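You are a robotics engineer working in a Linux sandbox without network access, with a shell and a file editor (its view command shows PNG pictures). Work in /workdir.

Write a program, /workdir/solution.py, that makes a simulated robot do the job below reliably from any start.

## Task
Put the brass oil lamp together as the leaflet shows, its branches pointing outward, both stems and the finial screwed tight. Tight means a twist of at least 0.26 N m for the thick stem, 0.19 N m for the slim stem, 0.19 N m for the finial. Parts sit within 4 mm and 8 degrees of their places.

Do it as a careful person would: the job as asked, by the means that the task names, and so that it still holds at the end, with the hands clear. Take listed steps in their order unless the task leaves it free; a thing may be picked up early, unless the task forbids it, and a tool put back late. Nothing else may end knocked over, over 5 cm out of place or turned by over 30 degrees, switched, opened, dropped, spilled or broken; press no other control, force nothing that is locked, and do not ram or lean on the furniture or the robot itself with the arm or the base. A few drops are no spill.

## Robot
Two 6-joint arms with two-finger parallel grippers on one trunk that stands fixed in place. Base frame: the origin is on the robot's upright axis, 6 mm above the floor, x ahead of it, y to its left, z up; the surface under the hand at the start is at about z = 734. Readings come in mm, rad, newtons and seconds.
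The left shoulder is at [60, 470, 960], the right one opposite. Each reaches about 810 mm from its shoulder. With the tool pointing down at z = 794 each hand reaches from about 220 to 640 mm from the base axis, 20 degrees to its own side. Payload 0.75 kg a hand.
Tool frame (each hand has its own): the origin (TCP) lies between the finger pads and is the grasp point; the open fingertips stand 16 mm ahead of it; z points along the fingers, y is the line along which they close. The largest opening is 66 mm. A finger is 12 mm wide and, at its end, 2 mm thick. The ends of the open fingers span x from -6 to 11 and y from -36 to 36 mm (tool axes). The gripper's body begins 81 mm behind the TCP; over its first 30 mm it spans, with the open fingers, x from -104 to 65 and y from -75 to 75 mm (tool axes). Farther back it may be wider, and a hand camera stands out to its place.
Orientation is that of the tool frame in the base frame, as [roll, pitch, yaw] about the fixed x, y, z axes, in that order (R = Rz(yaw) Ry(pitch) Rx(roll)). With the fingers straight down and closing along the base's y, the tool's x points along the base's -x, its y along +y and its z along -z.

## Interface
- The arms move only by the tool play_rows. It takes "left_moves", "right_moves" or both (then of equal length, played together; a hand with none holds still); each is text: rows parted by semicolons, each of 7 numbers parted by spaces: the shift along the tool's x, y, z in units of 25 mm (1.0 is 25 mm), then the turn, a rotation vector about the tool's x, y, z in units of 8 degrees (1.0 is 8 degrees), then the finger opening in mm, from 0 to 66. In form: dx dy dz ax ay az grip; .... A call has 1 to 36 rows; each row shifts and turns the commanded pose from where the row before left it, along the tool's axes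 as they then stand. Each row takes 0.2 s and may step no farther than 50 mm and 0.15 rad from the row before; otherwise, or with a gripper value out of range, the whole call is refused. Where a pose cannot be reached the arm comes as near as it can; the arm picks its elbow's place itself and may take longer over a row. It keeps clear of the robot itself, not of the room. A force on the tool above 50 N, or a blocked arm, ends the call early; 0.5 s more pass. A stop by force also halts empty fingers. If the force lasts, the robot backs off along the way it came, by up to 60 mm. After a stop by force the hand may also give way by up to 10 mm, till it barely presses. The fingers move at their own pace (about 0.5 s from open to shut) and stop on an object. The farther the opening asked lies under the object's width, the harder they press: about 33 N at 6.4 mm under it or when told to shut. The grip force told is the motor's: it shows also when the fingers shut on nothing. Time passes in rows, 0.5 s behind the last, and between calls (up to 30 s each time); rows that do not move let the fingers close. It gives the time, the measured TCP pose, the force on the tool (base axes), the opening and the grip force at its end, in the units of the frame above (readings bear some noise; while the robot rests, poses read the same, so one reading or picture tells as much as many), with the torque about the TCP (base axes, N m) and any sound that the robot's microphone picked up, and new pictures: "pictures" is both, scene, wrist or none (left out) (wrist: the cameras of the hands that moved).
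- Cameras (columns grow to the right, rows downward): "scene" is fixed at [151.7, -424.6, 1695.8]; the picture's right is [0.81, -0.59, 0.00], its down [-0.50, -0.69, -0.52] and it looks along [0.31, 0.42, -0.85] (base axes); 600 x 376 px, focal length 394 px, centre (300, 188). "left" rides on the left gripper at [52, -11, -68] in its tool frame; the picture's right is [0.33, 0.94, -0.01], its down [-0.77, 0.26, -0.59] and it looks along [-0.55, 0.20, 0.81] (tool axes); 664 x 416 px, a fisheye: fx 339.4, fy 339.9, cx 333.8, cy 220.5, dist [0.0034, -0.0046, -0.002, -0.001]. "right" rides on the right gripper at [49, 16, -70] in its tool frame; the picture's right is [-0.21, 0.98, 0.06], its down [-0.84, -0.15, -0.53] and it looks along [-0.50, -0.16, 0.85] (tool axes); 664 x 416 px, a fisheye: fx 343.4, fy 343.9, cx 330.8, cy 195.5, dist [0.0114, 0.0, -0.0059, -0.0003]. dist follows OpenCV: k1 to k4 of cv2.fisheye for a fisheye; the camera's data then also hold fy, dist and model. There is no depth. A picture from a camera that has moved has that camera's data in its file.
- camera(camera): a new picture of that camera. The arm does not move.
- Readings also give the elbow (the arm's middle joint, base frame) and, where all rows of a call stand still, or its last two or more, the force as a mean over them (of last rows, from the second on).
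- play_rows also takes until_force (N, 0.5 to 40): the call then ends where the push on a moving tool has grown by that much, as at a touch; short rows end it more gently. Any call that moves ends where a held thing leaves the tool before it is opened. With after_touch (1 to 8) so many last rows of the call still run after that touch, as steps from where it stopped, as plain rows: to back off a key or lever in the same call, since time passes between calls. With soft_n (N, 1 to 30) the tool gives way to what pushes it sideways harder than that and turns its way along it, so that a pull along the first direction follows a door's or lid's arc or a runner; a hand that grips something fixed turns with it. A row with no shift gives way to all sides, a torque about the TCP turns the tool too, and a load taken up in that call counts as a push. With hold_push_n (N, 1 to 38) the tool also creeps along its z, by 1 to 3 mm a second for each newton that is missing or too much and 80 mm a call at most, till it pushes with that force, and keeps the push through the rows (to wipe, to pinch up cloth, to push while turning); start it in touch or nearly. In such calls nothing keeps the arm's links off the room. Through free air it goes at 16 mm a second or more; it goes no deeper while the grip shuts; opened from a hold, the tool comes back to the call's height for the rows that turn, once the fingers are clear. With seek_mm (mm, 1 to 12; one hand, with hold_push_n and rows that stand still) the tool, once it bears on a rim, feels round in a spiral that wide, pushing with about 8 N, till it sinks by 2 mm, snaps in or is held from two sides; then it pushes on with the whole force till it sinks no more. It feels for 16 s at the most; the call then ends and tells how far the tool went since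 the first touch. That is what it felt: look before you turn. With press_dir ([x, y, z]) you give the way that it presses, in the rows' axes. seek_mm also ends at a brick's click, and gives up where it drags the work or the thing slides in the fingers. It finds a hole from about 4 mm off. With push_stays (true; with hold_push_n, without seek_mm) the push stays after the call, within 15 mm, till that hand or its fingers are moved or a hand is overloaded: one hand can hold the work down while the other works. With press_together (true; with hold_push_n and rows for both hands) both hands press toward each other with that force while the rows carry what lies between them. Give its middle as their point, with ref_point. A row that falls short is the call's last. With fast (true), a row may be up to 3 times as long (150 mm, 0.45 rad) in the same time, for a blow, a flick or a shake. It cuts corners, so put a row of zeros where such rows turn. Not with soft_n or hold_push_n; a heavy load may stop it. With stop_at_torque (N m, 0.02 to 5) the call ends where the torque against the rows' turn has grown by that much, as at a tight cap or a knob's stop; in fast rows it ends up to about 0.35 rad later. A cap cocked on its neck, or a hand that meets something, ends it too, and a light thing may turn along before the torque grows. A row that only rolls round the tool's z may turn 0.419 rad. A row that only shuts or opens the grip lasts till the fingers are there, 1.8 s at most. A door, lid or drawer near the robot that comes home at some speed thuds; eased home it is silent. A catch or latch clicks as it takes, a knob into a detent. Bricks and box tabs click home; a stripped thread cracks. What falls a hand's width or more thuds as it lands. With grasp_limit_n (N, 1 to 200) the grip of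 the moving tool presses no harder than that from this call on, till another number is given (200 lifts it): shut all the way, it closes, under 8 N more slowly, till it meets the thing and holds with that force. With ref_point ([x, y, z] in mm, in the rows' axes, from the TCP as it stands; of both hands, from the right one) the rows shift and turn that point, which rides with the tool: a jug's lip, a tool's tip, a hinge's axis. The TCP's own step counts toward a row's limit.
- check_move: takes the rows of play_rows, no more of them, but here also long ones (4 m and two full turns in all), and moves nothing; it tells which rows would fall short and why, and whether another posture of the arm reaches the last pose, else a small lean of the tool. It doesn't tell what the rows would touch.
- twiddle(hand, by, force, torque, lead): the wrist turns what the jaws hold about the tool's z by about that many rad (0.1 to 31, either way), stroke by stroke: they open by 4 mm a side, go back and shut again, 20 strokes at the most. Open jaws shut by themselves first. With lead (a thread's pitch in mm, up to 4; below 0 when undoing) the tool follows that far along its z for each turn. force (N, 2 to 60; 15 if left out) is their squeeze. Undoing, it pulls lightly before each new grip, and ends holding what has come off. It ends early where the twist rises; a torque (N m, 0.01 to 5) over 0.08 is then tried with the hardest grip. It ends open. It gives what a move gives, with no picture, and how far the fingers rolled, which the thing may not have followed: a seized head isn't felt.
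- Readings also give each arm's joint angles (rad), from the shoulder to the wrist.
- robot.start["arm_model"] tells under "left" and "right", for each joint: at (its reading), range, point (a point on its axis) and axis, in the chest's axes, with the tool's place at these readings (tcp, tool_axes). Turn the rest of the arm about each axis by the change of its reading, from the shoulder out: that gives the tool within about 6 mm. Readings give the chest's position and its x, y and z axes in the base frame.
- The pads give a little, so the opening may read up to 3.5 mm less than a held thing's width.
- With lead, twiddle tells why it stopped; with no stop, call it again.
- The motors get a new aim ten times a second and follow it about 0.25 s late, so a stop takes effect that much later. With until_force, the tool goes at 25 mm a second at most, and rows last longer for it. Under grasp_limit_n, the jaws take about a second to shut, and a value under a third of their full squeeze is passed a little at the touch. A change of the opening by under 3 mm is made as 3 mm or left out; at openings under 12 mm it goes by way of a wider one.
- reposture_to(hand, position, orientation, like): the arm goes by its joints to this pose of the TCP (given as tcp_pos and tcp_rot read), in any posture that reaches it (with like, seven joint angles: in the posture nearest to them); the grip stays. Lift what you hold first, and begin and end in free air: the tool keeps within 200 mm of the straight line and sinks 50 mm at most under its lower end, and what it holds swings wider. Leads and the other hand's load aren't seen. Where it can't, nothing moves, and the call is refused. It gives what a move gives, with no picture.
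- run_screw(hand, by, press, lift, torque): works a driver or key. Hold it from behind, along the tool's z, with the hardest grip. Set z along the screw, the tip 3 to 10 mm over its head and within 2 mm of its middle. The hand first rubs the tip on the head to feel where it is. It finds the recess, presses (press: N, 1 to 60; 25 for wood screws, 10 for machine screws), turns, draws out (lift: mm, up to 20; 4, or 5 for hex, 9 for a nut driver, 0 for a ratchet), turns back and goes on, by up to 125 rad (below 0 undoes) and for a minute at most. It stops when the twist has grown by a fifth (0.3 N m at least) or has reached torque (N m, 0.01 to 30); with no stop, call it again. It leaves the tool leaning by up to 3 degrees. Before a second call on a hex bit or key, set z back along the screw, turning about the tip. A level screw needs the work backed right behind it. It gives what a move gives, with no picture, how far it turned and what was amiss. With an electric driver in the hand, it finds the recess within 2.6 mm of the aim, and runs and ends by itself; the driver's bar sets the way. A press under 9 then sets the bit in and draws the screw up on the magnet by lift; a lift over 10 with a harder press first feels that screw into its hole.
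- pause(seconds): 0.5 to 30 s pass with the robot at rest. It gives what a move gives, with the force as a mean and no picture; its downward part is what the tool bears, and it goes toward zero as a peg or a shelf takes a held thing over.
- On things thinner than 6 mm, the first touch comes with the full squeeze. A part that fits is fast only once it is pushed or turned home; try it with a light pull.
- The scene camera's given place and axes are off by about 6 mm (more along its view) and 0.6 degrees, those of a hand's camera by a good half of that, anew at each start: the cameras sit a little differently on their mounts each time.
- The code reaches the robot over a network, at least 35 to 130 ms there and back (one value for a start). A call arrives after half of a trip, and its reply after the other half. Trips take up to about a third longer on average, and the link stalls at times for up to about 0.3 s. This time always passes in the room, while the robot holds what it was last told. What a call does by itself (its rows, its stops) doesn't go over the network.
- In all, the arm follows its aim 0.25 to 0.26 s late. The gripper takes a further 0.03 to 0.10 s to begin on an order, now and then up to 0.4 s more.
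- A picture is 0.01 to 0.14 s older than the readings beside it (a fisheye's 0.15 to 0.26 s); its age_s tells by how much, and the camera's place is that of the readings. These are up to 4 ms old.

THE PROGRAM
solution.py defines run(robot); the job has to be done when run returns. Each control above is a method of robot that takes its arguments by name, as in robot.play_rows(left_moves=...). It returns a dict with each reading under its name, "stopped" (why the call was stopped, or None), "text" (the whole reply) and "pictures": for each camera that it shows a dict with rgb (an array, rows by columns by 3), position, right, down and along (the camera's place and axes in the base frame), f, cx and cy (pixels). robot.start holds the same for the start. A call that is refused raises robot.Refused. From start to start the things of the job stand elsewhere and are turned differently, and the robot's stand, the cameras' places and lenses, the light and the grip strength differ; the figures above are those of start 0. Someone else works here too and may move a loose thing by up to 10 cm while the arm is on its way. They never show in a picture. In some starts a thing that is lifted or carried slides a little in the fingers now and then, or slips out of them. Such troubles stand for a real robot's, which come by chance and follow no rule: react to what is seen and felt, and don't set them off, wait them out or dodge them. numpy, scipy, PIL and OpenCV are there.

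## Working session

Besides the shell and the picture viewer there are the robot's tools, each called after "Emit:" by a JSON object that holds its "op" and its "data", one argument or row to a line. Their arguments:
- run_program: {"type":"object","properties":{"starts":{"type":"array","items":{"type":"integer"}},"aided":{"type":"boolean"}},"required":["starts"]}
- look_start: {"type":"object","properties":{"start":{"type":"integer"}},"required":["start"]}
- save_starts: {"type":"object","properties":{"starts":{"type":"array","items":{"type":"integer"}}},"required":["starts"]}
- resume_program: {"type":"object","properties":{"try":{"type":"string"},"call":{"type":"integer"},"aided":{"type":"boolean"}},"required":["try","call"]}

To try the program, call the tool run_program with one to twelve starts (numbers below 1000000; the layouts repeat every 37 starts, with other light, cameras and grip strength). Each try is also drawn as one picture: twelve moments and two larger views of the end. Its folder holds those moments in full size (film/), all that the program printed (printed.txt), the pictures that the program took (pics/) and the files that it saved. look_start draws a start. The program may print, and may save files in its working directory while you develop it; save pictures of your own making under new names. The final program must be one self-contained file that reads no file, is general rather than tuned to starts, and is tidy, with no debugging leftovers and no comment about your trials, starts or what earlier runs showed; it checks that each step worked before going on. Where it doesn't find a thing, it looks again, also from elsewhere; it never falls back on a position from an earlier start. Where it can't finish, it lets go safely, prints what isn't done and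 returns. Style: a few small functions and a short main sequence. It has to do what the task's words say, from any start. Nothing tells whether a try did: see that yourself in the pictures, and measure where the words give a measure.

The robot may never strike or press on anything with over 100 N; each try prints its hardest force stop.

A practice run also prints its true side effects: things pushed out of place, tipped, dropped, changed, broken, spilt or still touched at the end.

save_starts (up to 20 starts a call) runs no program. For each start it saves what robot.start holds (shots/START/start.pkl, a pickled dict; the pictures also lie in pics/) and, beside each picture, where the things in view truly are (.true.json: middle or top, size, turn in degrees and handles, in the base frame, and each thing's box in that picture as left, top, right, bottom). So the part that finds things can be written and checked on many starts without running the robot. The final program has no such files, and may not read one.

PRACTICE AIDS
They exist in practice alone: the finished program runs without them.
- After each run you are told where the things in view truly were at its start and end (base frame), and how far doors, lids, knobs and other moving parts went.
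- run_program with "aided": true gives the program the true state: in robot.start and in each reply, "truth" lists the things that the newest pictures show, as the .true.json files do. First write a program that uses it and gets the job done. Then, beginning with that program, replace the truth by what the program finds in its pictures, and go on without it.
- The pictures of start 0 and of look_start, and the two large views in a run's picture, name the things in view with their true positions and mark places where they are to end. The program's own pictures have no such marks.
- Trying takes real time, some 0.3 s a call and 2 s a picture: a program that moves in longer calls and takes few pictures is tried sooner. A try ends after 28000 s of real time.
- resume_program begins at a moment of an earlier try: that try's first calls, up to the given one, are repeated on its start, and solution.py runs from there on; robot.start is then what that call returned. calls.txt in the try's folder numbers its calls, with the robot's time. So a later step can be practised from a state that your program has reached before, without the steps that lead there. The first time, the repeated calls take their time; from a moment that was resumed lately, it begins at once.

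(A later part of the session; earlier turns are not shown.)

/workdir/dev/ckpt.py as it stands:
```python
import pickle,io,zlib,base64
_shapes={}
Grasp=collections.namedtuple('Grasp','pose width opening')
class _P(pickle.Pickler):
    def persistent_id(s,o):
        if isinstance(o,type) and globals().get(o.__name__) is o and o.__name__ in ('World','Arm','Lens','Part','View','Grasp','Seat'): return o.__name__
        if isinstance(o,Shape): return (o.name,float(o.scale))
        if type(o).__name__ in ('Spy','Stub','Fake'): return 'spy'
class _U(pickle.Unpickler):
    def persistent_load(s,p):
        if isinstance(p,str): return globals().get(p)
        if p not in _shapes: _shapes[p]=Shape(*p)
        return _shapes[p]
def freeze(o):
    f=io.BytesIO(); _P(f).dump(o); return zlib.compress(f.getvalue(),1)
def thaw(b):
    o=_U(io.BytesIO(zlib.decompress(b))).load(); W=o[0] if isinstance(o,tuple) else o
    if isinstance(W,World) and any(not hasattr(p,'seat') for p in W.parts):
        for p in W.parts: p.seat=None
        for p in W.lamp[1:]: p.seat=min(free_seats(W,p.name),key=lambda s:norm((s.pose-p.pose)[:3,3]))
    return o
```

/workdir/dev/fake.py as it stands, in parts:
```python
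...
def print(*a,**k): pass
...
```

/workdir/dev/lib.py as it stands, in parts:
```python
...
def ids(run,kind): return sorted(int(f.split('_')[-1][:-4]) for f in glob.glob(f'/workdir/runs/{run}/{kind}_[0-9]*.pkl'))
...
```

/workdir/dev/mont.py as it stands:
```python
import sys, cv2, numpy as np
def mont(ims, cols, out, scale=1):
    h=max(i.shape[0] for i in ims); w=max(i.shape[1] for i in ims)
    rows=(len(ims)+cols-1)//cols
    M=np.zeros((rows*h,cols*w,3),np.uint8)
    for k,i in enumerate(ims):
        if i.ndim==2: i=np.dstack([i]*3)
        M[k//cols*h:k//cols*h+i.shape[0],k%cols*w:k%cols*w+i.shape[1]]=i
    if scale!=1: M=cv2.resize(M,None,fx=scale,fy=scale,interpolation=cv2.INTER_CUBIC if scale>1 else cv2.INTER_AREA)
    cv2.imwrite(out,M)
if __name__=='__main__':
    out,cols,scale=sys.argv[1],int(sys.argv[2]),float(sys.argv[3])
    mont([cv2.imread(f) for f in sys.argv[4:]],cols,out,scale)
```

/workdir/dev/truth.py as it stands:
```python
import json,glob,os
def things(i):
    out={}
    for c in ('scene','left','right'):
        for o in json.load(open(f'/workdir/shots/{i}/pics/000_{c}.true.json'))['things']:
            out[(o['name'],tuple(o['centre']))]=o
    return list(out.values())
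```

```bash
cd /workdir && cat src/i_plan.py
```

```text
# ---------------------------------------------------------------- choosing grasps and places

# Where a round part is gripped, by preference: height, radius, and how far ahead of the TCP that lies.
GRIPS = {'drip dish': [(13, 13, 10)], 'spouted dish': [(13.5, 13, 10)], 'hub': [(15, 28.2, 6)],
         'thick stem': [(30, 17.3, 6), (27, 17.3, 12)], 'slim stem': [(50, 12.4, 6), (50, 12.4, 12), (18, 7.5, 10)],
         'finial': [(10, 12.4, 9.5), (12, 12.4, 12), (5, 12.4, 12)], 'cup': [(25, 21.5, 7), (24, 21.5, 12)]}
STUDS = {'foot': [(50, 3.6, 4)], 'thick stem': [(76, 3.6, 12)], 'slim stem': [(87, 3.6, 12)]}
# The part that carries each part, the seats on it, and how far the part sinks onto them.
SEATS = {'drip dish': ('foot', [shift(33.7 * Z)], 27), 'thick stem': ('foot', [shift(50.2 * Z)], 9),
         'hub': ('thick stem', [shift(57 * Z)], 31), 'slim stem': ('thick stem', [shift(78.7 * Z)], 9),
         'branch': ('hub', turn(2, circle(4)) @ shift([21, 0, 24]) @ turn(1, 0.03), 23),
         'cup': ('branch', [shift([PIN_REACH, 0, 9.2])], 10),
         'spouted dish': ('slim stem', [shift(71.5 * Z)], 27), 'finial': ('slim stem', [shift(89.2 * Z)], 10)}
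TIGHT = {'thick stem': 0.26, 'slim stem': 0.19, 'finial': 0.19}
ROLL_RANGE = 2.4

# The tool's pose in a part's frame, the part's width there, the opening to come with and how awkward that is.
GRASP = np.dtype([('pose', float, (4, 4)), ('width', float), ('opening', float), ('cost', float)])


class Seat(collections.namedtuple('Seat', 'carrier name number')):
    @property
    def pose(self):
        T = SEATS[self.name][1][self.number]
        return self.carrier.pose @ pose(T[:3, :3], self.carrier.shape.scale * T[:3, 3])

    @property
    def depth(self):
        return self.carrier.shape.scale * SEATS[self.name][2]

    @property
    def leeway(self):
        """How far aside a seated part may seem to be."""
        return 5 if self.name == 'branch' else 8

    @property
    def outward(self):
        """The way from which a part comes in to hover over the seat, if the stem doesn't let it come from above."""
        return self.pose[:3, 0] * (self.name == 'branch')

    def home(self, part):
        """The pose on the seat that is nearest to a part's own."""
        local = inv(self.pose) @ part.pose
        return self.pose @ turn(2, np.arctan2(local[1, 0] - local[0, 1], local[0, 0] + local[1, 1]) * (part.shape.symmetry > 1))


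def free_seats(world, name):
    carrier, places, _ = SEATS[name]
    seats = [Seat(part, name, number) for part in world.lamp if part.name == carrier for number in range(len(places))]
    return [seat for seat in seats if all(seat != part.seat for part in world.lamp)]


def branch_grips(scale):
    """Grips on a branch's flat faces and on its narrow ones: pose, width, depth and cost."""
    places = [(point, normal, 7.3, 11) for point, normal in zip(BRANCH_LINE[2:9], BRANCH_NORMALS[2:9])]
    for (x, z), (nx, nz), thickness, breadth in places + [((23.5, 15), (0.4, 0.9), 7.3, 11), ((0, -11), (1, 0), 7.3, 8)]:
        point = scale * np.array([x, 0, z])
        for flip in -1, 1:
            for angle in circle(24):
                yield frame(point, -Z, flip * Y) @ turn(1, angle), thickness, 7 if z > 0 else 11.5, z < 0
            for side, lean in grid([-1, 1], np.radians([0, -20, 20, -40, 40])):
                yield frame(point, side * Y, [flip * nx, 0, flip * nz]) @ turn(1, lean), breadth, 11.5, abs(lean)


@functools.cache
def grasps(shape, by_stud=False):
    """All grasps of a shape: (spin, grasp)."""
    if shape.name == 'branch':
        grips = list(branch_grips(shape.scale))
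    else:
        grips = [(shift(shape.scale * height * Z) @ turn(1, np.pi + lean), 2 * radius, depth, abs(lean) + 2 * rank)
                 for rank, (height, radius, depth) in enumerate((STUDS if by_stud else GRIPS)[shape.name])
                 for lean in circle(36) - np.pi]
    poses, widths, depths, costs = (np.array(column * 2) for column in zip(*grips))
    spare, aside = np.repeat([18, 10], len(grips)), 0 if shape.name in TIGHT else 2
    spins = turn(2, circle(shape.symmetry if shape.symmetry < 5 else ROUND))
    table = np.recarray((len(spins), len(poses)), GRASP)
    table.pose, table.width = spins[:, None] @ poses @ shift(-aside * X - depths[:, None] * Z), shape.scale * widths
    table.opening, table.cost = np.minimum(table.width + spare, OPEN), costs + 6 / spare
    balls = move_balls(table.pose[0], finger_balls(table.width[0]))
    return table[:, (shape.distance(balls[..., :3]) > balls[..., 3] - 2).all(1)]


def hold(arm):
    """The grasp that an arm has on its part, as its only option."""
    return np.rec.array([(inv(arm.held.pose), arm.grasp.width, arm.grasp.opening, 0)], GRASP)


def best_first(options, costs):
    """The grasps that remain possible with further costs."""
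    options = options.copy()
    options.cost += costs
    return options[np.argsort(options.cost)[:np.isfinite(options.cost).sum()]]


def strain(q):
    return np.exp(-np.minimum(q - JOINT_LOW, JOINT_HIGH - q) / 0.12).sum(-1)


def access(world, arm, tools, openings, squeeze_by=0):
    """The cost of reaching each pose along the open fingers and of leaving it upward; infinite where that can't be."""
    ways = [tools @ shift(-back * Z) for back in (2.5, 12, 30, 60)] + [shift(up * Z) @ tools for up in (25, 55)]
    q, other = arm.inverse(np.array(ways)), world.other(arm)
    slack = (squeeze_by - 2) / 100 * np.array([1, 1, 10 if squeeze_by < 2 else 1, 1, 1, 1])
    fine = (in_range(q, slack) & (np.abs(q - q[0]).max(-1) < 0.9)).all(0)
    costs = np.where(fine, strain(q).max(0), np.inf)
    others = laden_balls(other, other.q) if other.held else arm_balls(other, PARK, OPEN)
    for step in q:
        fine = np.isfinite(costs)
        gaps = gaps_around(world, arm_balls(arm, step[fine], np.broadcast_to(openings, fine.shape)[fine]), others)
        costs[fine] += np.where(gaps.min(-1) > 1.3 - squeeze_by, 0.8 * np.exp(-gaps / 2).sum(-1), np.inf)
    return costs


def pick_options(world, arm, part, squeeze_by):
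    """The grasps by which an arm can take a part, each at its best spin."""
    table = grasps(part.shape)
    costs = access(world, arm, part.pose @ table.pose, table.opening, squeeze_by) + world.doubt * world.chance.random(table.shape)
    return best_first(table[costs.argmin(0), range(table.shape[1])], costs.min(0))


def socket_bearing(world, hubs):
    """The angle from a hub's first socket to where it would point straight away from the arm, whose wrist can't turn so far."""
    away = -apply(inv(hubs), world.builder.shoulder)
    return np.arctan2(away[..., 1], away[..., 0])


def seat_options(world, arm, shape, options, squeeze_by, pivot=0):
    """The free seats, the tool's poses (seat, spin, grasp) that put a held part on them, and their costs."""
    seats = free_seats(world, shape.name)
    spins = turn(2, circle(1 if shape.symmetry == 1 else ROUND))
    tools = np.array([seat.pose for seat in seats])[:, None, None] @ spins[:, None] @ options.pose @ turn(1, pivot)
    costs = access(world, arm, tools, options.opening, squeeze_by)
    if shape.name == 'hub':
        costs += 2 + 2 * np.cos(4 * socket_bearing(world, tools @ inv(options.pose)))
    return seats, tools, costs + 3 * (1 + tools[..., 2, 2]) + norm(options.pose[:, :2, 3]) / 15


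def seatable(world, arm, shape, options, squeeze_by=0):
    """The grasps from which a part can be seated, the rather if it may also pivot between the pads."""
    options = best_first(options, seat_options(world, arm, shape, options, squeeze_by)[2].min((0, 1)))
    risks = [np.isinf(seat_options(world, arm, shape, options, 0, pivot)[2]).all((0, 1)) for pivot in (-0.17, 0.17)]
    return best_first(options, 2 * np.sum(risks, 0))


def hand_gaps(giver, given, taker, options):
    """How near two hands on one part come to each other, on their ways to it and from it too, for each option of the taker."""
    def swept(arm, grasp):
        palm = move_balls(inv(arm.tool), arm_balls(arm, arm.q, 0))[len(UPPER_ARM) + len(FOREARM):-2 * len(FINGER)]
        return np.concatenate([move_balls(grasp.pose @ shift(-back * Z), balls) for back, width in
                               ((0, grasp.width), (0, grasp.opening), (35, grasp.opening)) for balls in (palm, finger_balls(width))], -2)
    balls = swept(taker, options)
    return (ball_distance(balls[..., :3], swept(giver, given)) - 1.3 * balls[..., 3]).min(-1)


def beside(giver, given, taker, options):
    """The taker's options that leave room for the giver's hand."""
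    gaps = hand_gaps(giver, given, taker, options)
    return best_first(options, np.where(gaps > 3, 20 / gaps, np.inf))


def ease(world, arm, tools):
    """The cost of holding a hand out in each pose; infinite where it has too little room or can't draw back."""
    q = arm.inverse(tools[:, None] @ shift([0 * Z, -60 * Z]))
    fine = in_range(q, -np.array([0.05, 0.05, 0.3, 0.1, 0.1, 0.1])).all(1) & (np.ptp(q, axis=1).max(1) < 0.9)
    for chunk in chunks(np.flatnonzero(fine), 300):
        balls = arm_balls(arm, q[chunk], OPEN)
        fine[chunk] = (world.distance(balls[..., :3]) - balls[..., 3] > 25).all((1, 2))
    return np.where(fine, strain(q).mean(1), np.inf)


def offers(world, giver):
    """Poses of a tool, low over the table, in which it can hold a part out to the other hand, and their costs."""
    spots = grid(np.arange(330, 640, 75), np.arange(-240, 241, 80), world.height + np.array([110, 170, 260]))
    spots = spots[(world.distance(spots) > 80) & (on_map(world.inland, spots) > 90)]
    bearing, slope, roll = grid(circle(12), np.radians([80, 100, 120, 140, 160]), circle(18)).T
    tools = (shift(spots)[:, None] @ turn(2, bearing) @ turn(1, slope) @ turn(2, roll)).reshape(-1, 4, 4)
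    costs = np.concatenate([ease(world, giver, chunk) for chunk in chunks(tools, 5000)]) + (tools[:, 2, 3] - world.height) / 100
    return tools[np.isfinite(costs)], costs[np.isfinite(costs)]


def plan_handover(world, giver, shape, options):
    """The grasp from which a part can be passed on toward its seat, the tool's pose for that and the other hand's grasp."""
    if giver is world.builder and shape.name != 'branch':
        return None
    taker, table, (tools, tool_costs) = world.other(giver), grasps(shape), offers(world, giver)
    finals = np.tile(seatable(world, taker, shape, table[0])[:60], (len(table), 1))
    finals.pose = turn(2, circle(len(table)))[:, None] @ finals.pose
    back = seatable(world, giver, shape, table[0])[:giver is world.builder]
    for wanted in finals.ravel(), *(beside(giver, last, taker, table[0])[:120] for last in back):
        pairs = [(given.cost + taken.cost, given, taken) for given in options[:60] for taken in beside(giver, given, taker, wanted)[:60]]
        pairs, found = sorted(pairs, key=lambda pair: pair[0]), []
        for cost, given, taken in pairs[:20] + pairs[20::len(pairs) // 150 + 1]:
            costs = tool_costs + ease(world, taker, tools @ (inv(given.pose) @ taken.pose)) if len(found) < 6 else np.inf
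            if np.isfinite(costs).any():
                found.append((cost + costs.min(), (given, tools[costs.argmin()], taken)))
        if found:
            return cheapest(found)


def attitudes(shape, options):
    """The ways to set a part down from each grasp, lowest point at height 0, and their costs; the last ones let it topple."""
    if shape.name == 'branch':
        turns = [(turn(1, 0.13), 0), (turn(0, np.pi / 2), 0), (turn(0, -np.pi / 2), 0)]
    else:
        tilts = [(np.radians(tilt), 20) for tilt in shape.tilts[1:]] + [(0.2, 2)] * (shape.name == 'finial')
        turns = [(pose(), 0)] + [(turn(1, side * tilt), cost) for tilt, cost in tilts for side in (-1, 1)]
    turns = [(T @ turn(2, np.arctan2(*options.pose[:, :2, 1].T) * (shape.symmetry > 1)), cost) for T, cost in turns]
    for T, cost in turns + [(turn(0, np.pi + lean) @ inv(options.pose), 60) for lean in (-0.7, 0.7, 0)]:
        yield shift(-np.c_[apply(T, shape.middle)[:, :2], apply(T, shape.skin)[..., 2].min(1)]) @ T, cost


def free_spots(world, arm, part):
    """Level spots with room for a part, handy for an arm and for the one nearest to the lamp, with their costs."""
    spots = grid(np.arange(270, 700, 30), np.arange(-660, 661, 30), world.height + world.scale * np.array([0, BOARD[2]]))
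    reach = norm((part.shape.skin - part.shape.middle)[:, :2]).max() + 12
    level = np.abs(world.ground_distance(spots[:, None] + apply(turn(2, circle(16)), reach * X))).max(1) < 0.5
    things = [(other.middle, other.shape.radius + 50 * (other in world.lamp)) for other in world.parts if other is not part]
    things += [(T[:3, 3], norm(half[:2])) for T, half in world.boxes if half[0] < 50]
    room = np.min([norm((spots - middle)[:, :2]) - radius for middle, radius in things], 0) - reach
    fine = level & (room > 0) & (on_map(world.inland, spots) > reach + 50)
    spots = spots[fine]
    own, builder = (norm((spots - either.shoulder)[:, :2]) for either in (arm, world.builder))
    awkward = np.maximum(np.abs(builder - 420) - 110, 0) + np.maximum(own - 620, 0)
    costs = awkward / 20 + 30 / (room[fine] + 10) + norm(spots - part.middle) / 300 + world.doubt * world.chance.random(len(spots))
    return [(spots[k], costs[k]) for k in np.argsort(costs)[:80]]


def best_rest(world, arm, part, options, squeeze_by=0):
    """The least cost of setting a part down, with the grasp and the part's pose for it."""
    best, spots = (np.inf, None, None), free_spots(world, arm, part)
    for attitude, extra in attitudes(part.shape, options):
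        for spot, spot_cost in spots:
            if options.cost.min() + extra + spot_cost + 2 < best[0]:
                rests = (shift(spot) @ turn(2, circle(16)))[:, None] @ attitude
                facing = rests[..., :2, 2] @ unit((spot - arm.shoulder)[:2]) * (extra > 10)
                stranded = (rests[..., 2, 2] > 0.9) * (part.name == 'branch') * (norm((spot - world.builder.shoulder)[:2]) > 590)
                total = access(world, arm, rests @ options.pose, options.opening, squeeze_by) + 70 * stranded
                total += options.cost + extra + spot_cost + 3 * facing + world.doubt * world.chance.random(total.shape)
                yaw, k = np.unravel_index(total.argmin(), total.shape)
                best = min(best, (total.min(), options[k], rests[yaw, k]), key=lambda found: found[0])
    return best


def plan_pick(world, part, options, wanted):
    """The arm and grasp that take a part straight to its seat, else to the other hand, else to a better place; or None."""
    direct = [(found[0].cost, (arm, found[0])) for arm in options
              if wanted and len(found := seatable(world, arm, part.shape, options[arm]))]
    if direct:
        return cheapest(direct)
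    for arm in sorted(options, key=lambda arm: options[arm][0].cost):
        if plan := wanted and plan_handover(world, arm, part.shape, options[arm]):
            return arm, plan[0]
    rests = {arm: best_rest(world, arm, part, options[arm][:12]) for arm in options}
    return cheapest([(np.inf, None)] + [(cost, (arm, grasp)) for arm, (cost, grasp, _) in rests.items()])


def lamp_spot(world, foot):
    """Where the foot should stand: one arm can screw there, the other is near, and it can slide there."""
    spots = grid(np.arange(290, 600, 8), np.arange(-260, 261, 8), [world.height + 6])
    ring = apply(turn(2, circle(24)), (foot.shape.radius + 12) * X)
    way = np.linspace([*foot.middle[:2], world.height + 6], spots, 7)[1:, :, None] + ring
    near, far = np.sort([norm((spots - arm.shoulder)[:, :2]) for arm in world.arms], 0)
    crowding = sum(np.maximum(170 - norm(spots - part.middle), 0) for part in world.loose() if part is not foot)
    across = sum(spots[:, 1] * part.middle[1] < 0 for part in world.loose() if part.name in TIGHT)
    costs = (np.maximum(near - 505, 0) / 2 + far / 30 + crowding / 40 + 2.5 * across + norm(spots - foot.middle) / 200
             + (6 - world.distance(way, [foot])).max(2).sum(0) / 3 + np.maximum(foot.shape.radius + 15 - on_map(world.inland, spots), 0))
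    return spots[costs.argmin()]
```

```bash
cd /workdir && for s in 27 29 44 45 48 49 50 51 52 53 54 56; do echo "## $s: $(grep -E 'tighten' runs/042_start$s/log.txt | awk '{printf "%s:%s/%s ", $1,$3,$4}')"; done; echo; awk '/== 13[0-9][0-9] finial/,0' runs/042_start44/log.txt | cut -c1-200 | grep -v stroke | tail -42; echo; awk '$1>=1465 || /again/' runs/042_start27/log.txt | grep -v '^==' | cut -c1-200 | tail -28
```

```text
## 27: 401:4/0.45 652:4/0.24 657:10/0.21 662:18/0.26 667:10/0.26 1475:4/0.04 1501:4/0.3 
## 29: 390:4/0.44 635:4/0.25 640:10/0.41 1471:4/0.24 1476:10/0.25 1481:18/0.27 1486:10/0.23 
## 44: 329:4/0.41 545:4/0.48 1359:4/0.29 
## 45: 364:4/0.46 616:4/0.24 621:10/0.4 1519:4/0.21 1524:10/0.33 
## 48: 348:4/0.31 353:10/0.44 587:4/0.38 1441:4/0.37 
## 49: 390:4/0.24 395:10/0.2 400:18/0.26 at:['secure',/'screw', 428:4/0.42 647:4/0.16 652:10/0.21 657:18/0.23 662:10/0.16 1528:4/0.27 1533:10/0.2 1538:18/0.21 1543:10/0.11 
## 50: 399:4/0.51 654:4/0.15 659:10/0.28 1633:4/0.38 
## 51: 344:4/0.94 574:4/0.44 1422:4/0.46 
## 52: 383:4/0.64 616:4/0.48 1438:4/0.32 
## 53: 420:4/0.52 634:4/0.5 1426:4/0.25 1431:10/0.45 
## 54: 320:4/0.74 523:4/0.23 528:10/0.4 1340:4/0.25 1345:10/0.37 
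## 56: 341:4/0.26 346:10/0.37 579:4/0.23 584:10/0.45 1461:4/0.29 


branch: the branch has shifted in the hand; trying again
   at 765 ['mount', 'insert', 'aim']
1470   stroke [0.13 0.1  0.12 0.11 0.39]
1475   tighten 4 0.04 0.11
  >> 1476 play_rows stopped in row 6 (left hand): the held thing left the tool; the commanded pose is now the measured one
finial: stopped in row 6 (left hand): the held thing left the tool; the commanded pose is now the measured one; trying again
   at 1476 ['secure', 'screw', 'twist', 'follow', 'play']
1485   inspect finial [-0.05 -0.72 -0.8   0.    0.   -0.  ] 0.93 lamp [322.42  44.36 746.25]
1494    creep 0.1,-0.2,4.4 -0.2,0.2,-1.4
1495   seize left <finial [ 322.    44.3 1004.8] tilt 0.1> width 26.9 26.2 tool z [ 0.  0. -1.] at [-0. -0. 23.]
1496   stroke [0.3]
1501   tighten 4 0.3 0.1
1510   inspect finial [-0.19 -0.64 -0.82  0.    0.01  0.  ] 0.97 lamp [322.43  44.38 746.14]
1516   inspect cup [-0.23  0.26  0.45  0.02 -0.02 -0.  ] 0.89 lamp [323.2   44.14 745.54]
1522   inspect cup [-0.05  0.14  0.07 -0.01  0.02 -0.  ] 0.93 lamp [323.92  44.06 745.34]
1529   inspect cup [-0.52  0.46 -0.57  0.03 -0.01 -0.  ] 0.9 lamp [322.95  43.5  745.46]
1535   inspect cup [ 0.04 -0.56 -0.01 -0.04  0.02  0.  ] 0.83 lamp [323.19  43.9  745.48]
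END 1536 2574.2 3344
```

```bash
cd /workdir && grep -l -i crack runs/*/log.txt; grep -n '^==' runs/042_start49/log.txt | head -12; awk '$1>=600 && $1<=690' runs/042_start49/log.txt | cut -c1-200; echo; tail -n 32 runs/042_start44/log.txt | cut -c1-200; grep -h "heard" runs/042_*/log.txt | cut -c1-150
```

```text
2:== 90 foot t=155 real=157
11:== 117 foot t=204 real=198
13:== 123 drip dish t=218 real=210
24:== 184 thick stem t=312 real=316
62:== 402 thick stem t=627 real=704
70:== 437 hub t=685 real=755
81:== 498 slim stem t=779 real=849
108:== 671 branch t=1066 real=1226
120:== 729 branch t=1159 real=1343
136:== 812 branch t=1309 real=1535
151:== 895 branch t=1450 real=1712
167:== 974 cup t=1594 real=1890
607   stroke [0.1  0.12 0.13 0.13 0.1  0.06 0.04 0.16] [307.56  46.39 907.55] [2.41 1.78 0.93] 23.5
617    creep -0.1,0.4,2.3 -0.3,0.7,0.0
626   stroke [0.15 0.11 0.11 0.11 0.1  0.14 0.11 0.09] [307.73  45.96 908.61] [1.97 1.63 1.24] 23.2
634    creep -0.7,0.7,3.1 -0.7,0.4,0.8
642   stroke [0.08 0.14 0.13 0.12 0.12 0.2  0.4 ]
647   tighten 4 0.16 0.11
652   tighten 10 0.21 0.11
657   tighten 18 0.23 0.11
662   tighten 10 0.16 0.11
671   inspect slim stem [ 0.37 -0.56 -0.03 -0.   -0.01  0.  ] 0.96 lamp [302.41  43.02 731.02]
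678   confirm <branch [ 414.6 -311.7  750.8] tilt 91.6> 0.98 0.95
681   confirm <branch [ 414.5 -311.5  751.1] tilt 92.6> 0.99 0.96
688    creep 0.4,0.1,6.1 0.3,0.3,0.2
689   seize right <branch [ 414.5 -311.5  751.1] tilt 92.6> width 12.4 10.4 tool z [-0.22 -0.23 -0.95] at [63. 10. -7.]
690   lifted 17.7

== 1368 cup t=2308 real=3004
1374   inspect cup [0.33 0.98 0.24 0.02 0.01 0.  ] 0.95 lamp [321.06  42.99 747.87]
== 1374 cup t=2320 real=3016
1381   inspect cup [ 0.17 -0.8  -0.78 -0.04  0.    0.  ] 0.83 lamp [320.37  41.66 747.98]
== 1381 cup t=2336 real=3033
1387   inspect cup [ 0.63 -0.34 -0.28  0.02  0.01 -0.  ] 0.91 lamp [322.18  43.34 747.85]
== 1387 cup t=2353 real=3049
1393   inspect cup [ 4.16  0.26 -3.15 -0.   -0.   -0.  ] -1.2 lamp [322.16  42.54 747.62]
1401   spot [8 4 0] [np.float64(0.53), np.float64(0.53)]
1401   inspect cup [ 2.58 -1.92  0.1  -0.03  0.07  0.  ] -1.2 lamp [319.88  42.65 747.23]
cup: the cup does not sit on its seat; trying again
   at 1401 ['secure', 'inspect']
== 1401 cup t=2390 real=3086
1410   confirm <cup [368.1 122.9 901.1] tilt 0.0> -1.2 -1.2
cup: the cup is not where it was; trying again
   at 1410 ['mount', 'fetch', 'examine', 'confirm']
== 1410 cup t=2407 real=3102
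1417   inspect cup [-0.96 -2.45 -1.54 -0.    0.    0.  ] -1.2 lamp [322.68  42.67 747.54]
1425   spot [8 4 0] [np.float64(0.49), np.float64(0.49)]
1425   inspect cup [-3.98 -2.23  0.61  0.08  0.01  0.  ] -1.2 lamp [319.81  42.9  747.27]
1444    cup           [0.94 0.95] <cup [467.7 249.7 776.6] tilt 59.7> 3981
1450   confirm <cup [467.3 248.9 775.9] tilt 63.9> 0.96 0.95
1454   confirm <cup [466.9 248.8 776.4] tilt 64.0> 0.97 0.91
1462    creep 2.1,2.7,2.4 0.3,0.1,0.5
1463   seize left <cup [466.9 248.8 776.4] tilt 64.0> width 42.9 43.4 tool z [-0.52 -0.62 -0.59] at [-3. -1. 32.]
1464   lifted 18.7
1475   in hand [-0.85 -0.45 -0.53 -0.01  0.08 -0.01] off [ 4.71  0.82 27.78  0.01 -0.08] like 0.91 0.86 lamp [321.24  43.72 748.16]
1481    creep -0.9,-0.3,3.5 -0.3,1.3,0.0
1485   sunk [-0.11  0.75 -1.47] lean 7
1489   in hand [0.01 0.24 0.09 0.   0.01 0.01] off [-0.42  0.   -0.39 -0.01  0.  ] like 0.89 0.89 lamp [321.06  44.01 747.51]
1499   inspect cup [-0.34 -0.45  0.24 -0.03 -0.01 -0.  ] 0.94 lamp [322.46  43.1  747.5 ]
END 1500 2591.6 3312
  >> 1263 play_rows heard: thud
  >> 1332 play_rows heard: thud | stopped in row 8 (left hand): the held thing left the tool; the commanded pose is now the measured one
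```

```bash
cd /workdir && for d in runs/03[1-7]_start*; do [ -f $d/log.txt ] && echo "$(basename $d): $(grep -E '  tighten' $d/log.txt | awk '{printf "%s%s ", ($3==4?"| ":""),$4}')"; done; ls tmp/*.py | head -50; cat dev/sv.py dev/sf.py; cat dev/lib.py
```

```text
033_start12: | 1.24 | 0.82 | 0.52 
033_start14: | 0.48 | 0.07 | 0.23 0.23 0.25 0.29 | 0.29 
033_start19: | 0.66 | 0.16 0.44 | 0.29 
033_start20: | 0.48 
033_start21: | 0.77 | 0.37 | 0.37 
033_start22: | 0.49 | 0.28 0.03 | 0.28 0.23 0.14 0.23 
033_start23: | 0.55 | 0.38 | 0.31 
033_start24: 
034_start20: | 0.36 | 0.35 | 0.25 0.18 0.1 0.26 
034_start24: | 0.38 | 0.41 
034_start37: | 0.76 | 0.52 | 0.54 
034_start38: | 1.17 | 0.67 | 0.4 
034_start39: | 0.57 | 0.58 | 0.54 
034_start40: | 0.96 | 0.49 | 0.32 
034_start41: | 0.22 0.35 0.4 | 0.1 | 0.08 | 0.22 0.41 | 0.3 
034_start42: | 0.85 | 0.4 
034_start43: | 0.7 | 0.45 | 0.47 
034_start46: | 0.3 0.39 | 0.33 | 0.4 
034_start47: | 0.78 | 0.56 | 0.27 0.55 
034_start55: | 0.43 | 0.35 | 0.39 
035_start24: | 0.26 0.44 
036_start24: | 0.3 
037_start25: | 0.35 | 0.22 0.43 | 0.31 
037_start26: | 0.4 | 0.25 0.17 0.26 0.22 | 0.01 | 0.29 
037_start27: 
037_start28: | 0.85 | 0.71 | 0.65 
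037_start29: | 0.57 | 0.18 0.39 | 0.24 0.22 0.07 | 0.22 0.26 0.29 
037_start30: | 0.63 | 0.45 | 0.28 
037_start31: | 0.82 | 0.77 | 0.38 
037_start32: | 0.37 | 0.35 | 0.29 
037_start33: | 0.6 | 0.24 0.39 | 0.14 0.42 
037_start34: | 0.9 | 0.38 | 0.44 
037_start36: | 1.21 | 0.57 | 0.56 
tmp/a.py
tmp/att.py
tmp/b.py
tmp/c.py
tmp/e.py
tmp/e1.py
tmp/m_drag.py
tmp/m_fh.py
tmp/m_fin.py
tmp/m_show.py
tmp/m_survey.py
tmp/main.py
tmp/main2.py
tmp/r1.py
tmp/r2.py
tmp/stud.py
tmp/t.py
tmp/t1.py
tmp/t2.py
tmp/wf.py
tmp/wl.py
tmp/wr.py
tmp/wv.py
"""sv.py run half x,y,z|name n1 n2 ... : montage of views (whole picture + crop) with the world's parts drawn"""
from lib import *
run=sys.argv[1]; half=float(sys.argv[2]); c=np.array(eval(sys.argv[3]),float); ims=[]
for n in sys.argv[4:]:
    v=getview(run,n); P=allparts(v.world)
    im=np.hstack([cv2.resize(overlay(v),(510,320)),upright(v,c,half,P,320)]); cv2.putText(im,f'{n} {v.arm.name}',(4,14),0,.45,(255,255,255)); ims.append(im)
while len(ims)%2: ims.append(ims[0]*0)
cv2.imwrite('/workdir/tmp/sv.png',np.vstack([np.hstack(ims[i:i+2]) for i in range(0,len(ims),2)]))
"""sf.py run half n1 n2 ... : montage of fits"""
from lib import *
run=sys.argv[1]; half=float(sys.argv[2]); ims=[]
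for n in sys.argv[3:]:
    W,V=getfit(run,n); P=allparts(W)
    c=apply(P[-1].pose,np.array([0,0,0.]))
    for v in V:
        im=upright(v,c,half,P,380); cv2.putText(im,f'{n}:{v.id} {v.arm.name}',(4,14),0,.45,(255,255,255)); ims.append(im)
while len(ims)%4: ims.append(ims[0]*0)
cv2.imwrite('/workdir/tmp/sf.png',np.vstack([np.hstack(ims[i:i+4]) for i in range(0,len(ims),4)]))
import glob,pickle,sys,time,json
sys.path.insert(0,'/workdir/dev')
for _f in sorted(glob.glob('/workdir/src/*.py')): exec(compile(open(_f).read(),_f,'exec'))
exec(open('/workdir/dev/ckpt.py').read())
def debug(*a): print(*a)
from mont import mont
from truth import things
np.set_printoptions(precision=2, suppress=True, linewidth=170)
def start(i): return pickle.load(open(f'/workdir/shots/{i}/start.pkl','rb'))
class Stub:
    def __init__(s,st): s.start=st
def load(run,i):
    arms={h:Arm(h,Stub(start(i))) for h in('left','right')}; V=[]
    for v in pickle.load(open(f'/workdir/runs/{run:03d}_start{i}/views.pkl','rb')):
        a=arms[v['h']]; a.read(v['last']); V.append(View(a,v['c'])); V[-1].raw=v
    return arms,V
def overlay(v):
    im=v.rgb[...,::-1].copy(); im[v.open==0]=im[v.open==0]//2+np.uint8([60,0,30]); im[(v.marks==0)&(v.open>0)]=(120,0,0)
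    for u in v.lens.project(v.edge).round().astype(int): im[u[1],u[0]]=(255,255,0)
    return im
def overlay(v):
    im=v.rgb[...,::-1].copy(); im[v.open==0]=im[v.open==0]//2+np.uint8([60,0,30]); im[(v.marks==0)&(v.open>0)]=(120,0,0)
    for u in v.lens.project(v.brass_rim[0]).round().astype(int): im[u[1],u[0]]=(255,255,0)
    for u in v.lens.project(v.table_rim[0]).round().astype(int): im[u[1],u[0]]=(255,0,255)
    return im
def prep(run,i):
    arms,V=load(run,i); A=[arms['left'],arms['right']]
    for a in A: a.lens.learn_colours([v for v in V if v.arm is a])
    for v in V: v.classify()
    bench,share=calibrate(A,V)
    for v in V: v.place(); v.classify()
    return A,V,bench,share
def cached(run,i):
    import os
    f=f'/workdir/tmp/cal_{run}_{i}.pkl'
    if not os.path.exists(f):
        A,V,bench,share=prep(run,i); pickle.dump(([a.errors for a in A],bench),open(f,'wb')); return A,V,bench
    E,bench=pickle.load(open(f,'rb')); arms,V=load(run,i); A=[arms['left'],arms['right']]
    for a,e in zip(A,E): a.lens.learn_colours([v for v in V if v.arm is a]); a.set_errors(e)
    for v in V: v.place(); v.classify()
    return A,V,bench
def alltruth(V):
    T={}
    for v in V:
        for o in v.raw['truth']: T[(o['name'],tuple(np.round(np.array(o['centre'])/6)))]=o
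    return list(T.values())
def draw(im,v,part,cam=None,col=(0,0,255),S=1,o=(0,0)):
    cam=inv(part.pose)@(v.pose if cam is None else cam); sh=part.shape; r=unit(sh.skin-cam[:3,3])
    g=sh.graze(np.tile(cam[:3,3],(len(r),1)),r)[0]
    for u in v.lens.project(apply(inv(cam),sh.skin[g>-.12])): cv2.circle(im,tuple(((u-o+.5)*S-.5).round().astype(int).tolist()),int(S>2.5),col,-1)
def crop(v,part,cam=None,size=300,others=()):
    cam=v.pose if cam is None else cam
    u=v.lens.project(apply(inv(cam)@part.pose,part.shape.skin)); c=(u.max(0)+u.min(0))/2; r=np.ptp(u,axis=0).max()/2+10; S=size/(2*r); o=c-r
    im=np.ascontiguousarray(v.rgb[...,::-1]); im[v.open==0]=im[v.open==0]//2+np.uint8([40,0,20])
    im=cv2.warpAffine(im,np.array([[S,0,(.5-o[0])*S-.5],[0,S,(.5-o[1])*S-.5]]),(size,size),flags=cv2.INTER_CUBIC)
    for u in v.lens.project(v.brass_rim[0]): cv2.circle(im,tuple(((u-o+.5)*S-.5).round().astype(int).tolist()),0,(255,255,0),-1)
    for p in (part,*others): draw(im,v,p,cam,S=S,o=o)
    return im
def more(A,run,i=0,idx=None):
    arms={a.name:a for a in A}; V=[]
    for v in pickle.load(open(f'/workdir/runs/{run:03d}_start{i}/views.pkl','rb')):
        a=arms[v['h']]; a.read(v['last']); V.append(View(a,v['c'])); V[-1].raw=v; V[-1].classify()
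    return V
def log5(A):
    arms={a.name:a for a in A}; V=[]
    for n,k,r,_ in pickle.load(open('/workdir/runs/005_start0/log.pkl','rb')):
        if n!='camera': last=r
        elif k['camera'] in arms:
            a=arms[k['camera']]; a.read(last); V.append(View(a,r['pictures'][a.name])); V[-1].classify()
    return V
def envelope(data,size=480):
    sh=data[0][0].shape; R=np.hypot(*sh.skin[:,:2].T).max()/sh.scale+4; Hh=sh.skin[:,2].max()/sh.scale+4; S=size/max(R,Hh+4)
    im=np.zeros((int((Hh+4)*S)+1,int(R*S)+1),np.float32)
    for part,views,cams in data:
        _,e,r,o=rim_near(part,views,cams,900); L=inv(part.pose); e=apply(L,e); r=r@L[:3,:3].T; o=o@L[:3,:3].T
        g,w=part.shape.graze(e,r); ok=(np.abs(g)<4)&(dot(part.shape.gradient(w),o)>0.3)
        P=(w[ok,None]+np.linspace(-3,3,13)[:,None]*r[ok,None]).reshape(-1,3)/part.shape.scale
        u,v=(np.hypot(P[:,0],P[:,1])*S).astype(int),((Hh-P[:,2])*S).astype(int); k=(u<im.shape[1])&(v>=0)&(v<im.shape[0]); np.add.at(im,(v[k],u[k]),1)
    im=np.dstack([np.clip(np.sqrt(im/np.percentile(im[im>0],98))*255,0,255).astype(np.uint8)]*3)
    for k in range(0,100,5):
        if k*S<im.shape[1]: im[:,int(k*S),0]=255 if k%10==0 else 130
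        if k<Hh: im[int((Hh-k)*S),:,0]=255 if k%10==0 else 130
    vv,uu=np.indices(im.shape[:2]); d=sh.distance(sh.scale*np.dstack([uu/S,uu*0,Hh-vv/S])); im[np.abs(d)<.6/S]=(0,0,255)
    return im

def world_of(i):
    A,V,bench=cached(20 if i in (0,1,4,5,9,12) else 21,i)
    for a in A: a.q=PARK; a.relax()
    W=World(A,bench,V)
    for v in V: W.screen(v)
    return W,V
def getview(run,n,W=None):
    w,d,truth=thaw(open(f'/workdir/runs/{run}/v_{n}.pkl','rb').read()); v=View.__new__(View); v.__dict__.update(d); v.place(); w.screen(v); v.world,v.truth=w,truth; return v
def getfit(run,n):
    W,ids=thaw(open(f'/workdir/runs/{run}/f_{n}.pkl','rb').read()); return W,[getview(run,i) for i in ids]
def allparts(W): return W.parts+[W.fitted] if getattr(W,'fitted',None) else W.parts+[Part(a.held.shape,a.tool@a.held.pose) for a in W.arms if a.held]
def ids(run,kind): return sorted(int(f.split('_')[-1][:-4]) for f in glob.glob(f'/workdir/runs/{run}/{kind}_[0-9]*.pkl'))
def upright(v,centre,half,parts=(),size=400,marks=True):
    """Rectified crop looking at centre, z up, half = mm at the centre's distance."""
    C=frame(v.eye,centre-v.eye,-Z+.01*X); f=size/2*norm(centre-v.eye)/half
    vv,uu=np.indices((size,size)); P=apply(C,np.dstack([uu-size/2,vv-size/2,uu*0+f]).reshape(-1,3)); u=v.project(P)
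    im=np.ascontiguousarray(at(v.rgb,u).reshape(size,size,3)[...,::-1]); h=(at(v.open,u)==0).reshape(size,size); im[h]=im[h]//2+np.uint8([40,0,20])
    def dots(P,col):
        p=apply(inv(C),P); p=p[p[:,2]>0]; p=(p[:,:2]/p[:,2:]*f+size/2).round().astype(int); p=p[((p>=0)&(p<size)).all(1)]; im[p[:,1],p[:,0]]=col
    if marks: dots(apply(v.pose,v.brass_rim[0]*100),(255,255,0))
    for p in parts:
        S=apply(p.pose,p.shape.skin); dots(S[p.passing(v.eye,unit(S-v.eye))>-.15],(0,0,255))
    return im
```

```bash
cd /workdir && awk '/== 11[0-9][0-9] /,/== 1368/' runs/042_start44/log.txt | grep -v stroke | cut -c1-200 | tail -48; sed -n '1255,1268p' runs/042_start44/calls.txt | cut -c1-260; cd dev; python3 -c "
from lib import *
print([i for i in ids('042_start44','v') if 1225<i<1290], [i for i in ids('042_start44','c') if 1100<i<1390])"
```

```text
== 1139 finial t=1917 real=2215
1146   confirm <finial [482.6 246.3 772. ] tilt 98.8> 0.98 0.96
1149   confirm <finial [482.5 246.1 771.9] tilt 99.0> 0.97 0.96
  >> 1153 play_rows the left forearm leant on something, up to 4 N
  >> 1154 play_rows the left forearm leant on something, up to 5 N
1156    creep -0.5,-6.0,4.5 0.2,0.5,-0.4
1157   seize left <finial [482.5 246.1 771.9] tilt 99.0> width 24.9 25.0 tool z [ 0.17  0.74 -0.65] at [-7. -2. 16.]
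1158   lifted 18.7
1169   in hand [ 0.8   0.19  0.4   0.    0.03 -0.  ] off [ 1.08  1.27 25.63 -0.02  0.03] like 0.95 0.87 lamp [323.34  42.89 748.61]
1176    creep 0.2,-0.3,1.2 -0.0,-0.1,0.1
1180   sunk [-0.18  0.14  7.27] lean 52
1184   in hand [-0.18  0.46  0.44 -0.    0.03  0.01] off [-0.53 -0.75  7.67 -0.    0.01] like 0.90 0.88 lamp [323.74  41.7  748.05]
1188   pulled 0.1
1199   inspect finial [-0.33 -0.47  7.39  0.   -0.   -0.  ] 0.97 lamp [323.01  41.9  748.02]
1207    creep 0.4,0.4,3.9 0.5,0.2,0.9
1208   seize left <finial [321.9  42.3 995.1] tilt 0.3> width 25.5 25.0 tool z [ 0. -0. -1.] at [ 0.  0. 23.]
1226    creep 0.6,0.5,1.3 -0.6,0.8,0.9
1243    creep -0.6,-0.5,1.8 -0.5,-0.4,1.1
1262    creep 0.0,-0.1,-0.0 -0.4,0.4,-0.0
  >> 1263 play_rows heard: thud
1279    creep -0.0,-0.1,3.0 0.2,0.1,-0.7
1298    creep -0.3,0.6,2.0 -0.0,0.1,2.0
1315    creep -0.6,0.5,4.6 0.2,0.4,-2.1
1333    creep 0.2,-0.3,3.4 0.3,-0.3,0.5
1351    creep -0.2,-0.1,2.6 0.5,-0.6,1.1
1359   tighten 4 0.29 0.09
1368   inspect finial [ 0.45 -1.37 -0.98 -0.   -0.01 -0.  ] 0.97 lamp [320.78  43.27 748.63]
== 1368 cup t=2308 real=3004
1255 2108.1 s play_rows
1256 2115.8 s play_rows
1257 2118.0 s play_rows
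1258 2118.8 s play_rows
1259 2119.8 s play_rows
1260 2120.5 s play_rows
1261 2121.3 s play_rows
1262 2122.1 s play_rows
1263 2123.5 s play_rows
1264 2125.2 s play_rows
1265 2127.0 s play_rows
1266 2128.8 s play_rows
1267 2130.6 s play_rows
1268 2132.3 s play_rows
[] [1139, 1368, 1374, 1381, 1387]
```

```bash
cd /workdir && grep -h "leant" runs/03[1-7]*/log.txt runs/042*/log.txt | sed 's/  >> [0-9]* //' | cut -c1-110 | sort | uniq -c | sort -rn | head -20; grep -c "leant" runs/03[3-7]*/log.txt runs/042*/log.txt | grep -v ':0'; cd dev; python3 -c "
from lib import *
print([i for i in ids('042_start44','v') if 1120<i<1400])"; python3 sv.py 042_start44 140 340,80,900 1152 1164 1167 1184 1196 1199
```

```text
      1 play_rows the left forearm leant on something, up to 5 N
      1 play_rows the left forearm leant on something, up to 4 N
runs/042_start44/log.txt:2
[1127, 1129, 1136, 1139, 1142, 1146, 1149, 1164, 1167, 1169, 1182, 1184, 1196, 1199, 1365, 1368, 1371, 1374, 1377, 1381, 1384, 1387, 1390, 1393, 1397]Traceback (most recent call last):
  File "/workdir/dev/sv.py", line 5, in <module>
    v=getview(run,n); P=allparts(v.world)
  File "/workdir/dev/lib.py", line 93, in getview
    w,d,truth=thaw(open(f'/workdir/runs/{run}/v_{n}.pkl','rb').read()); v=View.__new__(View); v.__dict__.update(d); v.place(); w.screen(v); v.world,v.truth=w,truth; return v
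                   ~~~~^^^^^^^^^^^^^^^^^^^^^^^^^^^^^^^^^^^^^^^
FileNotFoundError: [Errno 2] No such file or directory: '/workdir/runs/042_start44/v_1152.pkl'
```

```bash
cd /workdir/dev; python3 sv.py 042_start44 140 340,80,900 1139 1164 1167 1184 1196 1199 1365 1368
```

```text
(no output)
```

View /workdir/tmp/sv.png

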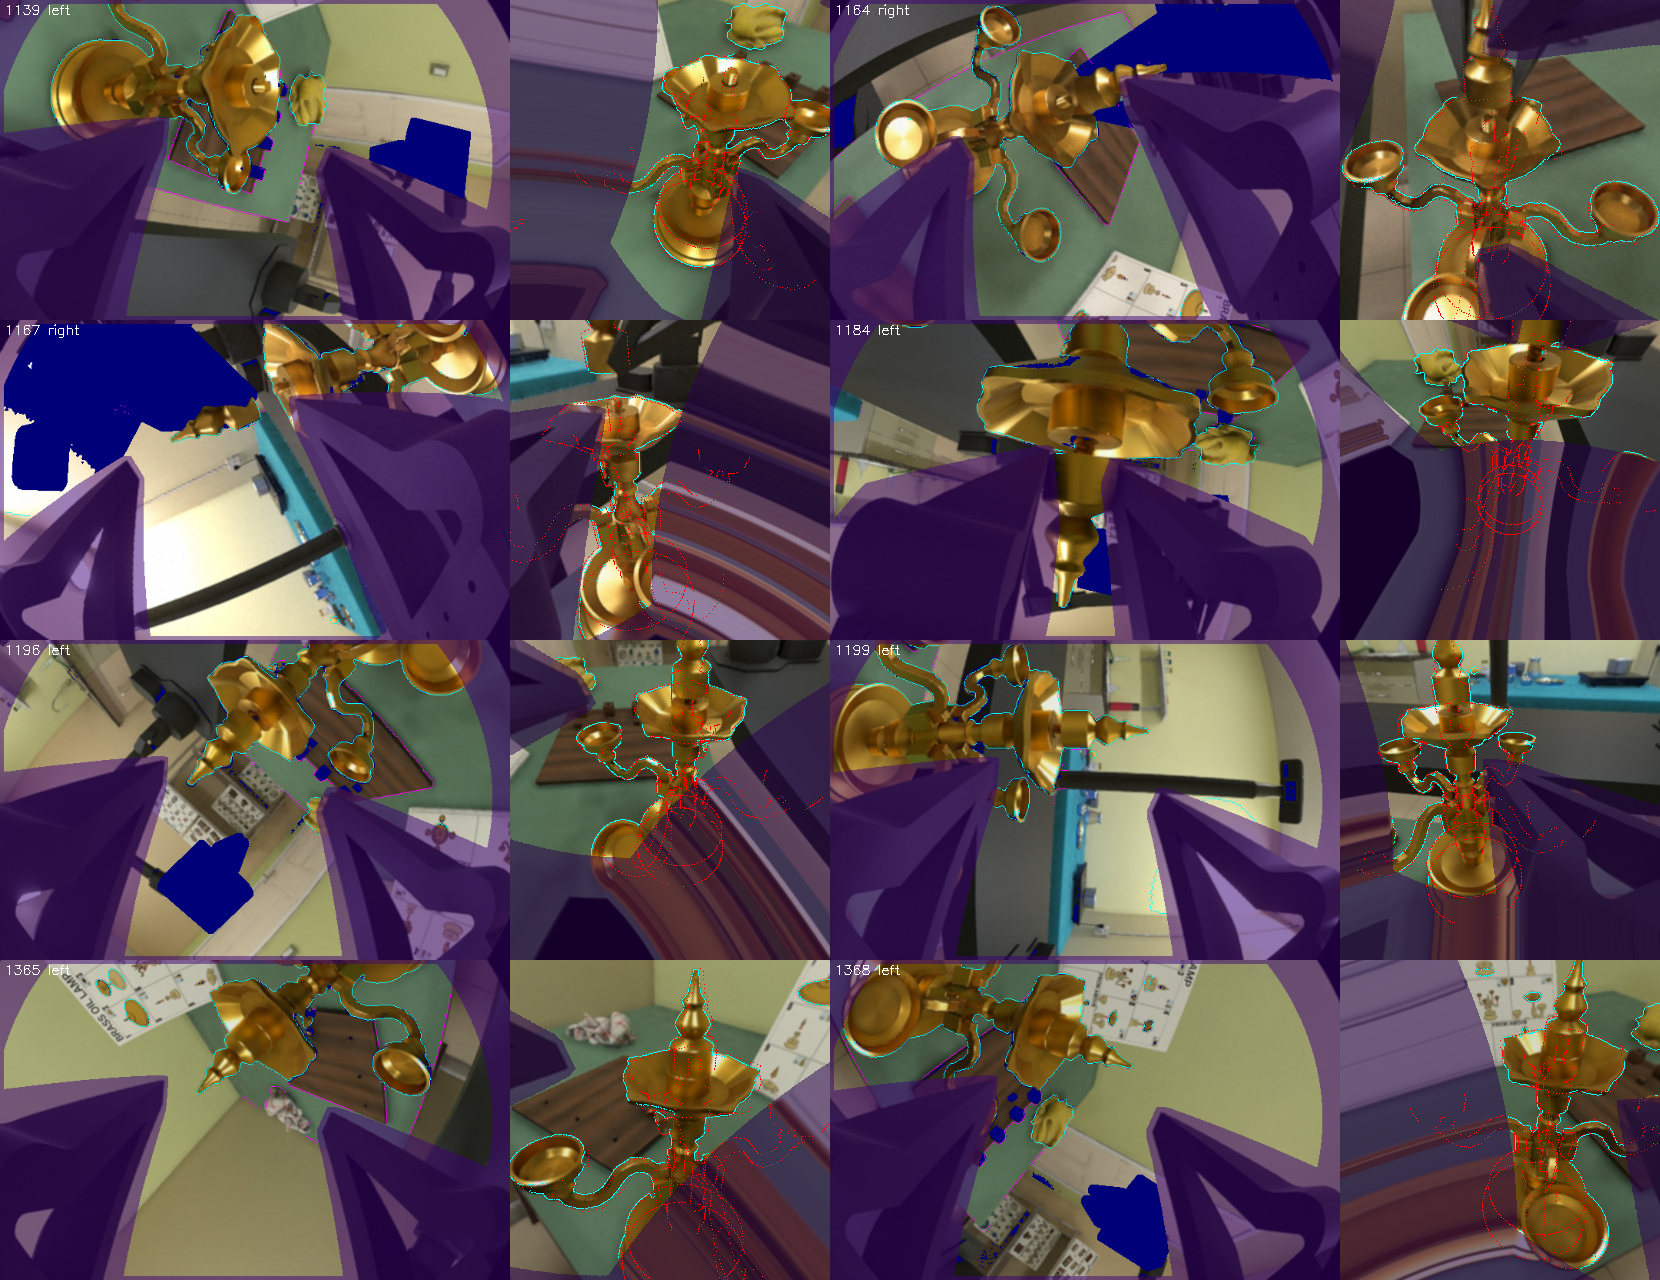

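```bash
cd /workdir; awk '$1>=1208 && $1<=1360' runs/042_start44/log.txt | cut -c1-160; ls runs/042_start44/film; grep -h "heard" runs/03[1-7]_*/log.txt | cut -c1-120; cd dev; python3 sv.py 042_start50 70 397,-347,750 868 871 886 889 892 2>&1 | tail -1
```

```text
1208   seize left <finial [321.9  42.3 995.1] tilt 0.3> width 25.5 25.0 tool z [ 0. -0. -1.] at [ 0.  0. 23.]
1216   stroke [0.08 0.09 0.08 0.12 0.12 0.07 0.09 0.08] [321.29  42.89 990.88] [0.4  0.5  0.79] 25.5
1226    creep 0.6,0.5,1.3 -0.6,0.8,0.9
1235   stroke [0.11 0.09 0.09 0.07 0.08 0.08 0.12 0.09] [321.28  43.25 990.82] [0.31 0.4  0.89] 25.2
1243    creep -0.6,-0.5,1.8 -0.5,-0.4,1.1
1252   stroke [0.08 0.09 0.12 0.08 0.07 0.09 0.12 0.08] [321.09  43.08 991.04] [0.3  0.21 0.8 ] 24.1
1262    creep 0.0,-0.1,-0.0 -0.4,0.4,-0.0
1271   stroke [0.05 0.12 0.05 0.09 0.07 0.11 0.1  0.07] [321.03  43.26 989.68] [0.2  0.21 0.93] 23.8
1279    creep -0.0,-0.1,3.0 0.2,0.1,-0.7
1288   stroke [0.1  0.08 0.07 0.08 0.06 0.09 0.12 0.1 ] [321.02  43.1  988.93] [0.31 0.3  0.69] 23.8
1298    creep -0.3,0.6,2.0 -0.0,0.1,2.0
1307   stroke [0.12 0.08 0.06 0.09 0.09 0.08 0.07 0.07] [320.94  43.53 991.88] [1.02 1.01 1.41] 24.9
1315    creep -0.6,0.5,4.6 0.2,0.4,-2.1
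1324   stroke [0.11 0.11 0.05 0.08 0.1  0.13 0.1  0.08] [320.86  43.13 986.5 ] [2.72 1.81 0.82] 24.9
1333    creep 0.2,-0.3,3.4 0.3,-0.3,0.5
1342   stroke [0.1  0.03 0.07 0.06 0.06 0.08 0.1  0.09] [320.71  43.64 988.14] [1.01 1.2  0.89] 25.2
1351    creep -0.2,-0.1,2.6 0.5,-0.6,1.1
1354   stroke [0.17 0.54]
1359   tighten 4 0.29 0.09
00_0s.png
01_48s.png
02_135s.png
03_224s.png
04_354s.png
05_697s.png
06_867s.png
07_1185s.png
08_1458s.png
09_1800s.png
10_2461s.png
11_2592s.png
  >> 399 play_rows heard: thud, thud
  >> 1564 play_rows heard: thud, thud, thud, thud
```

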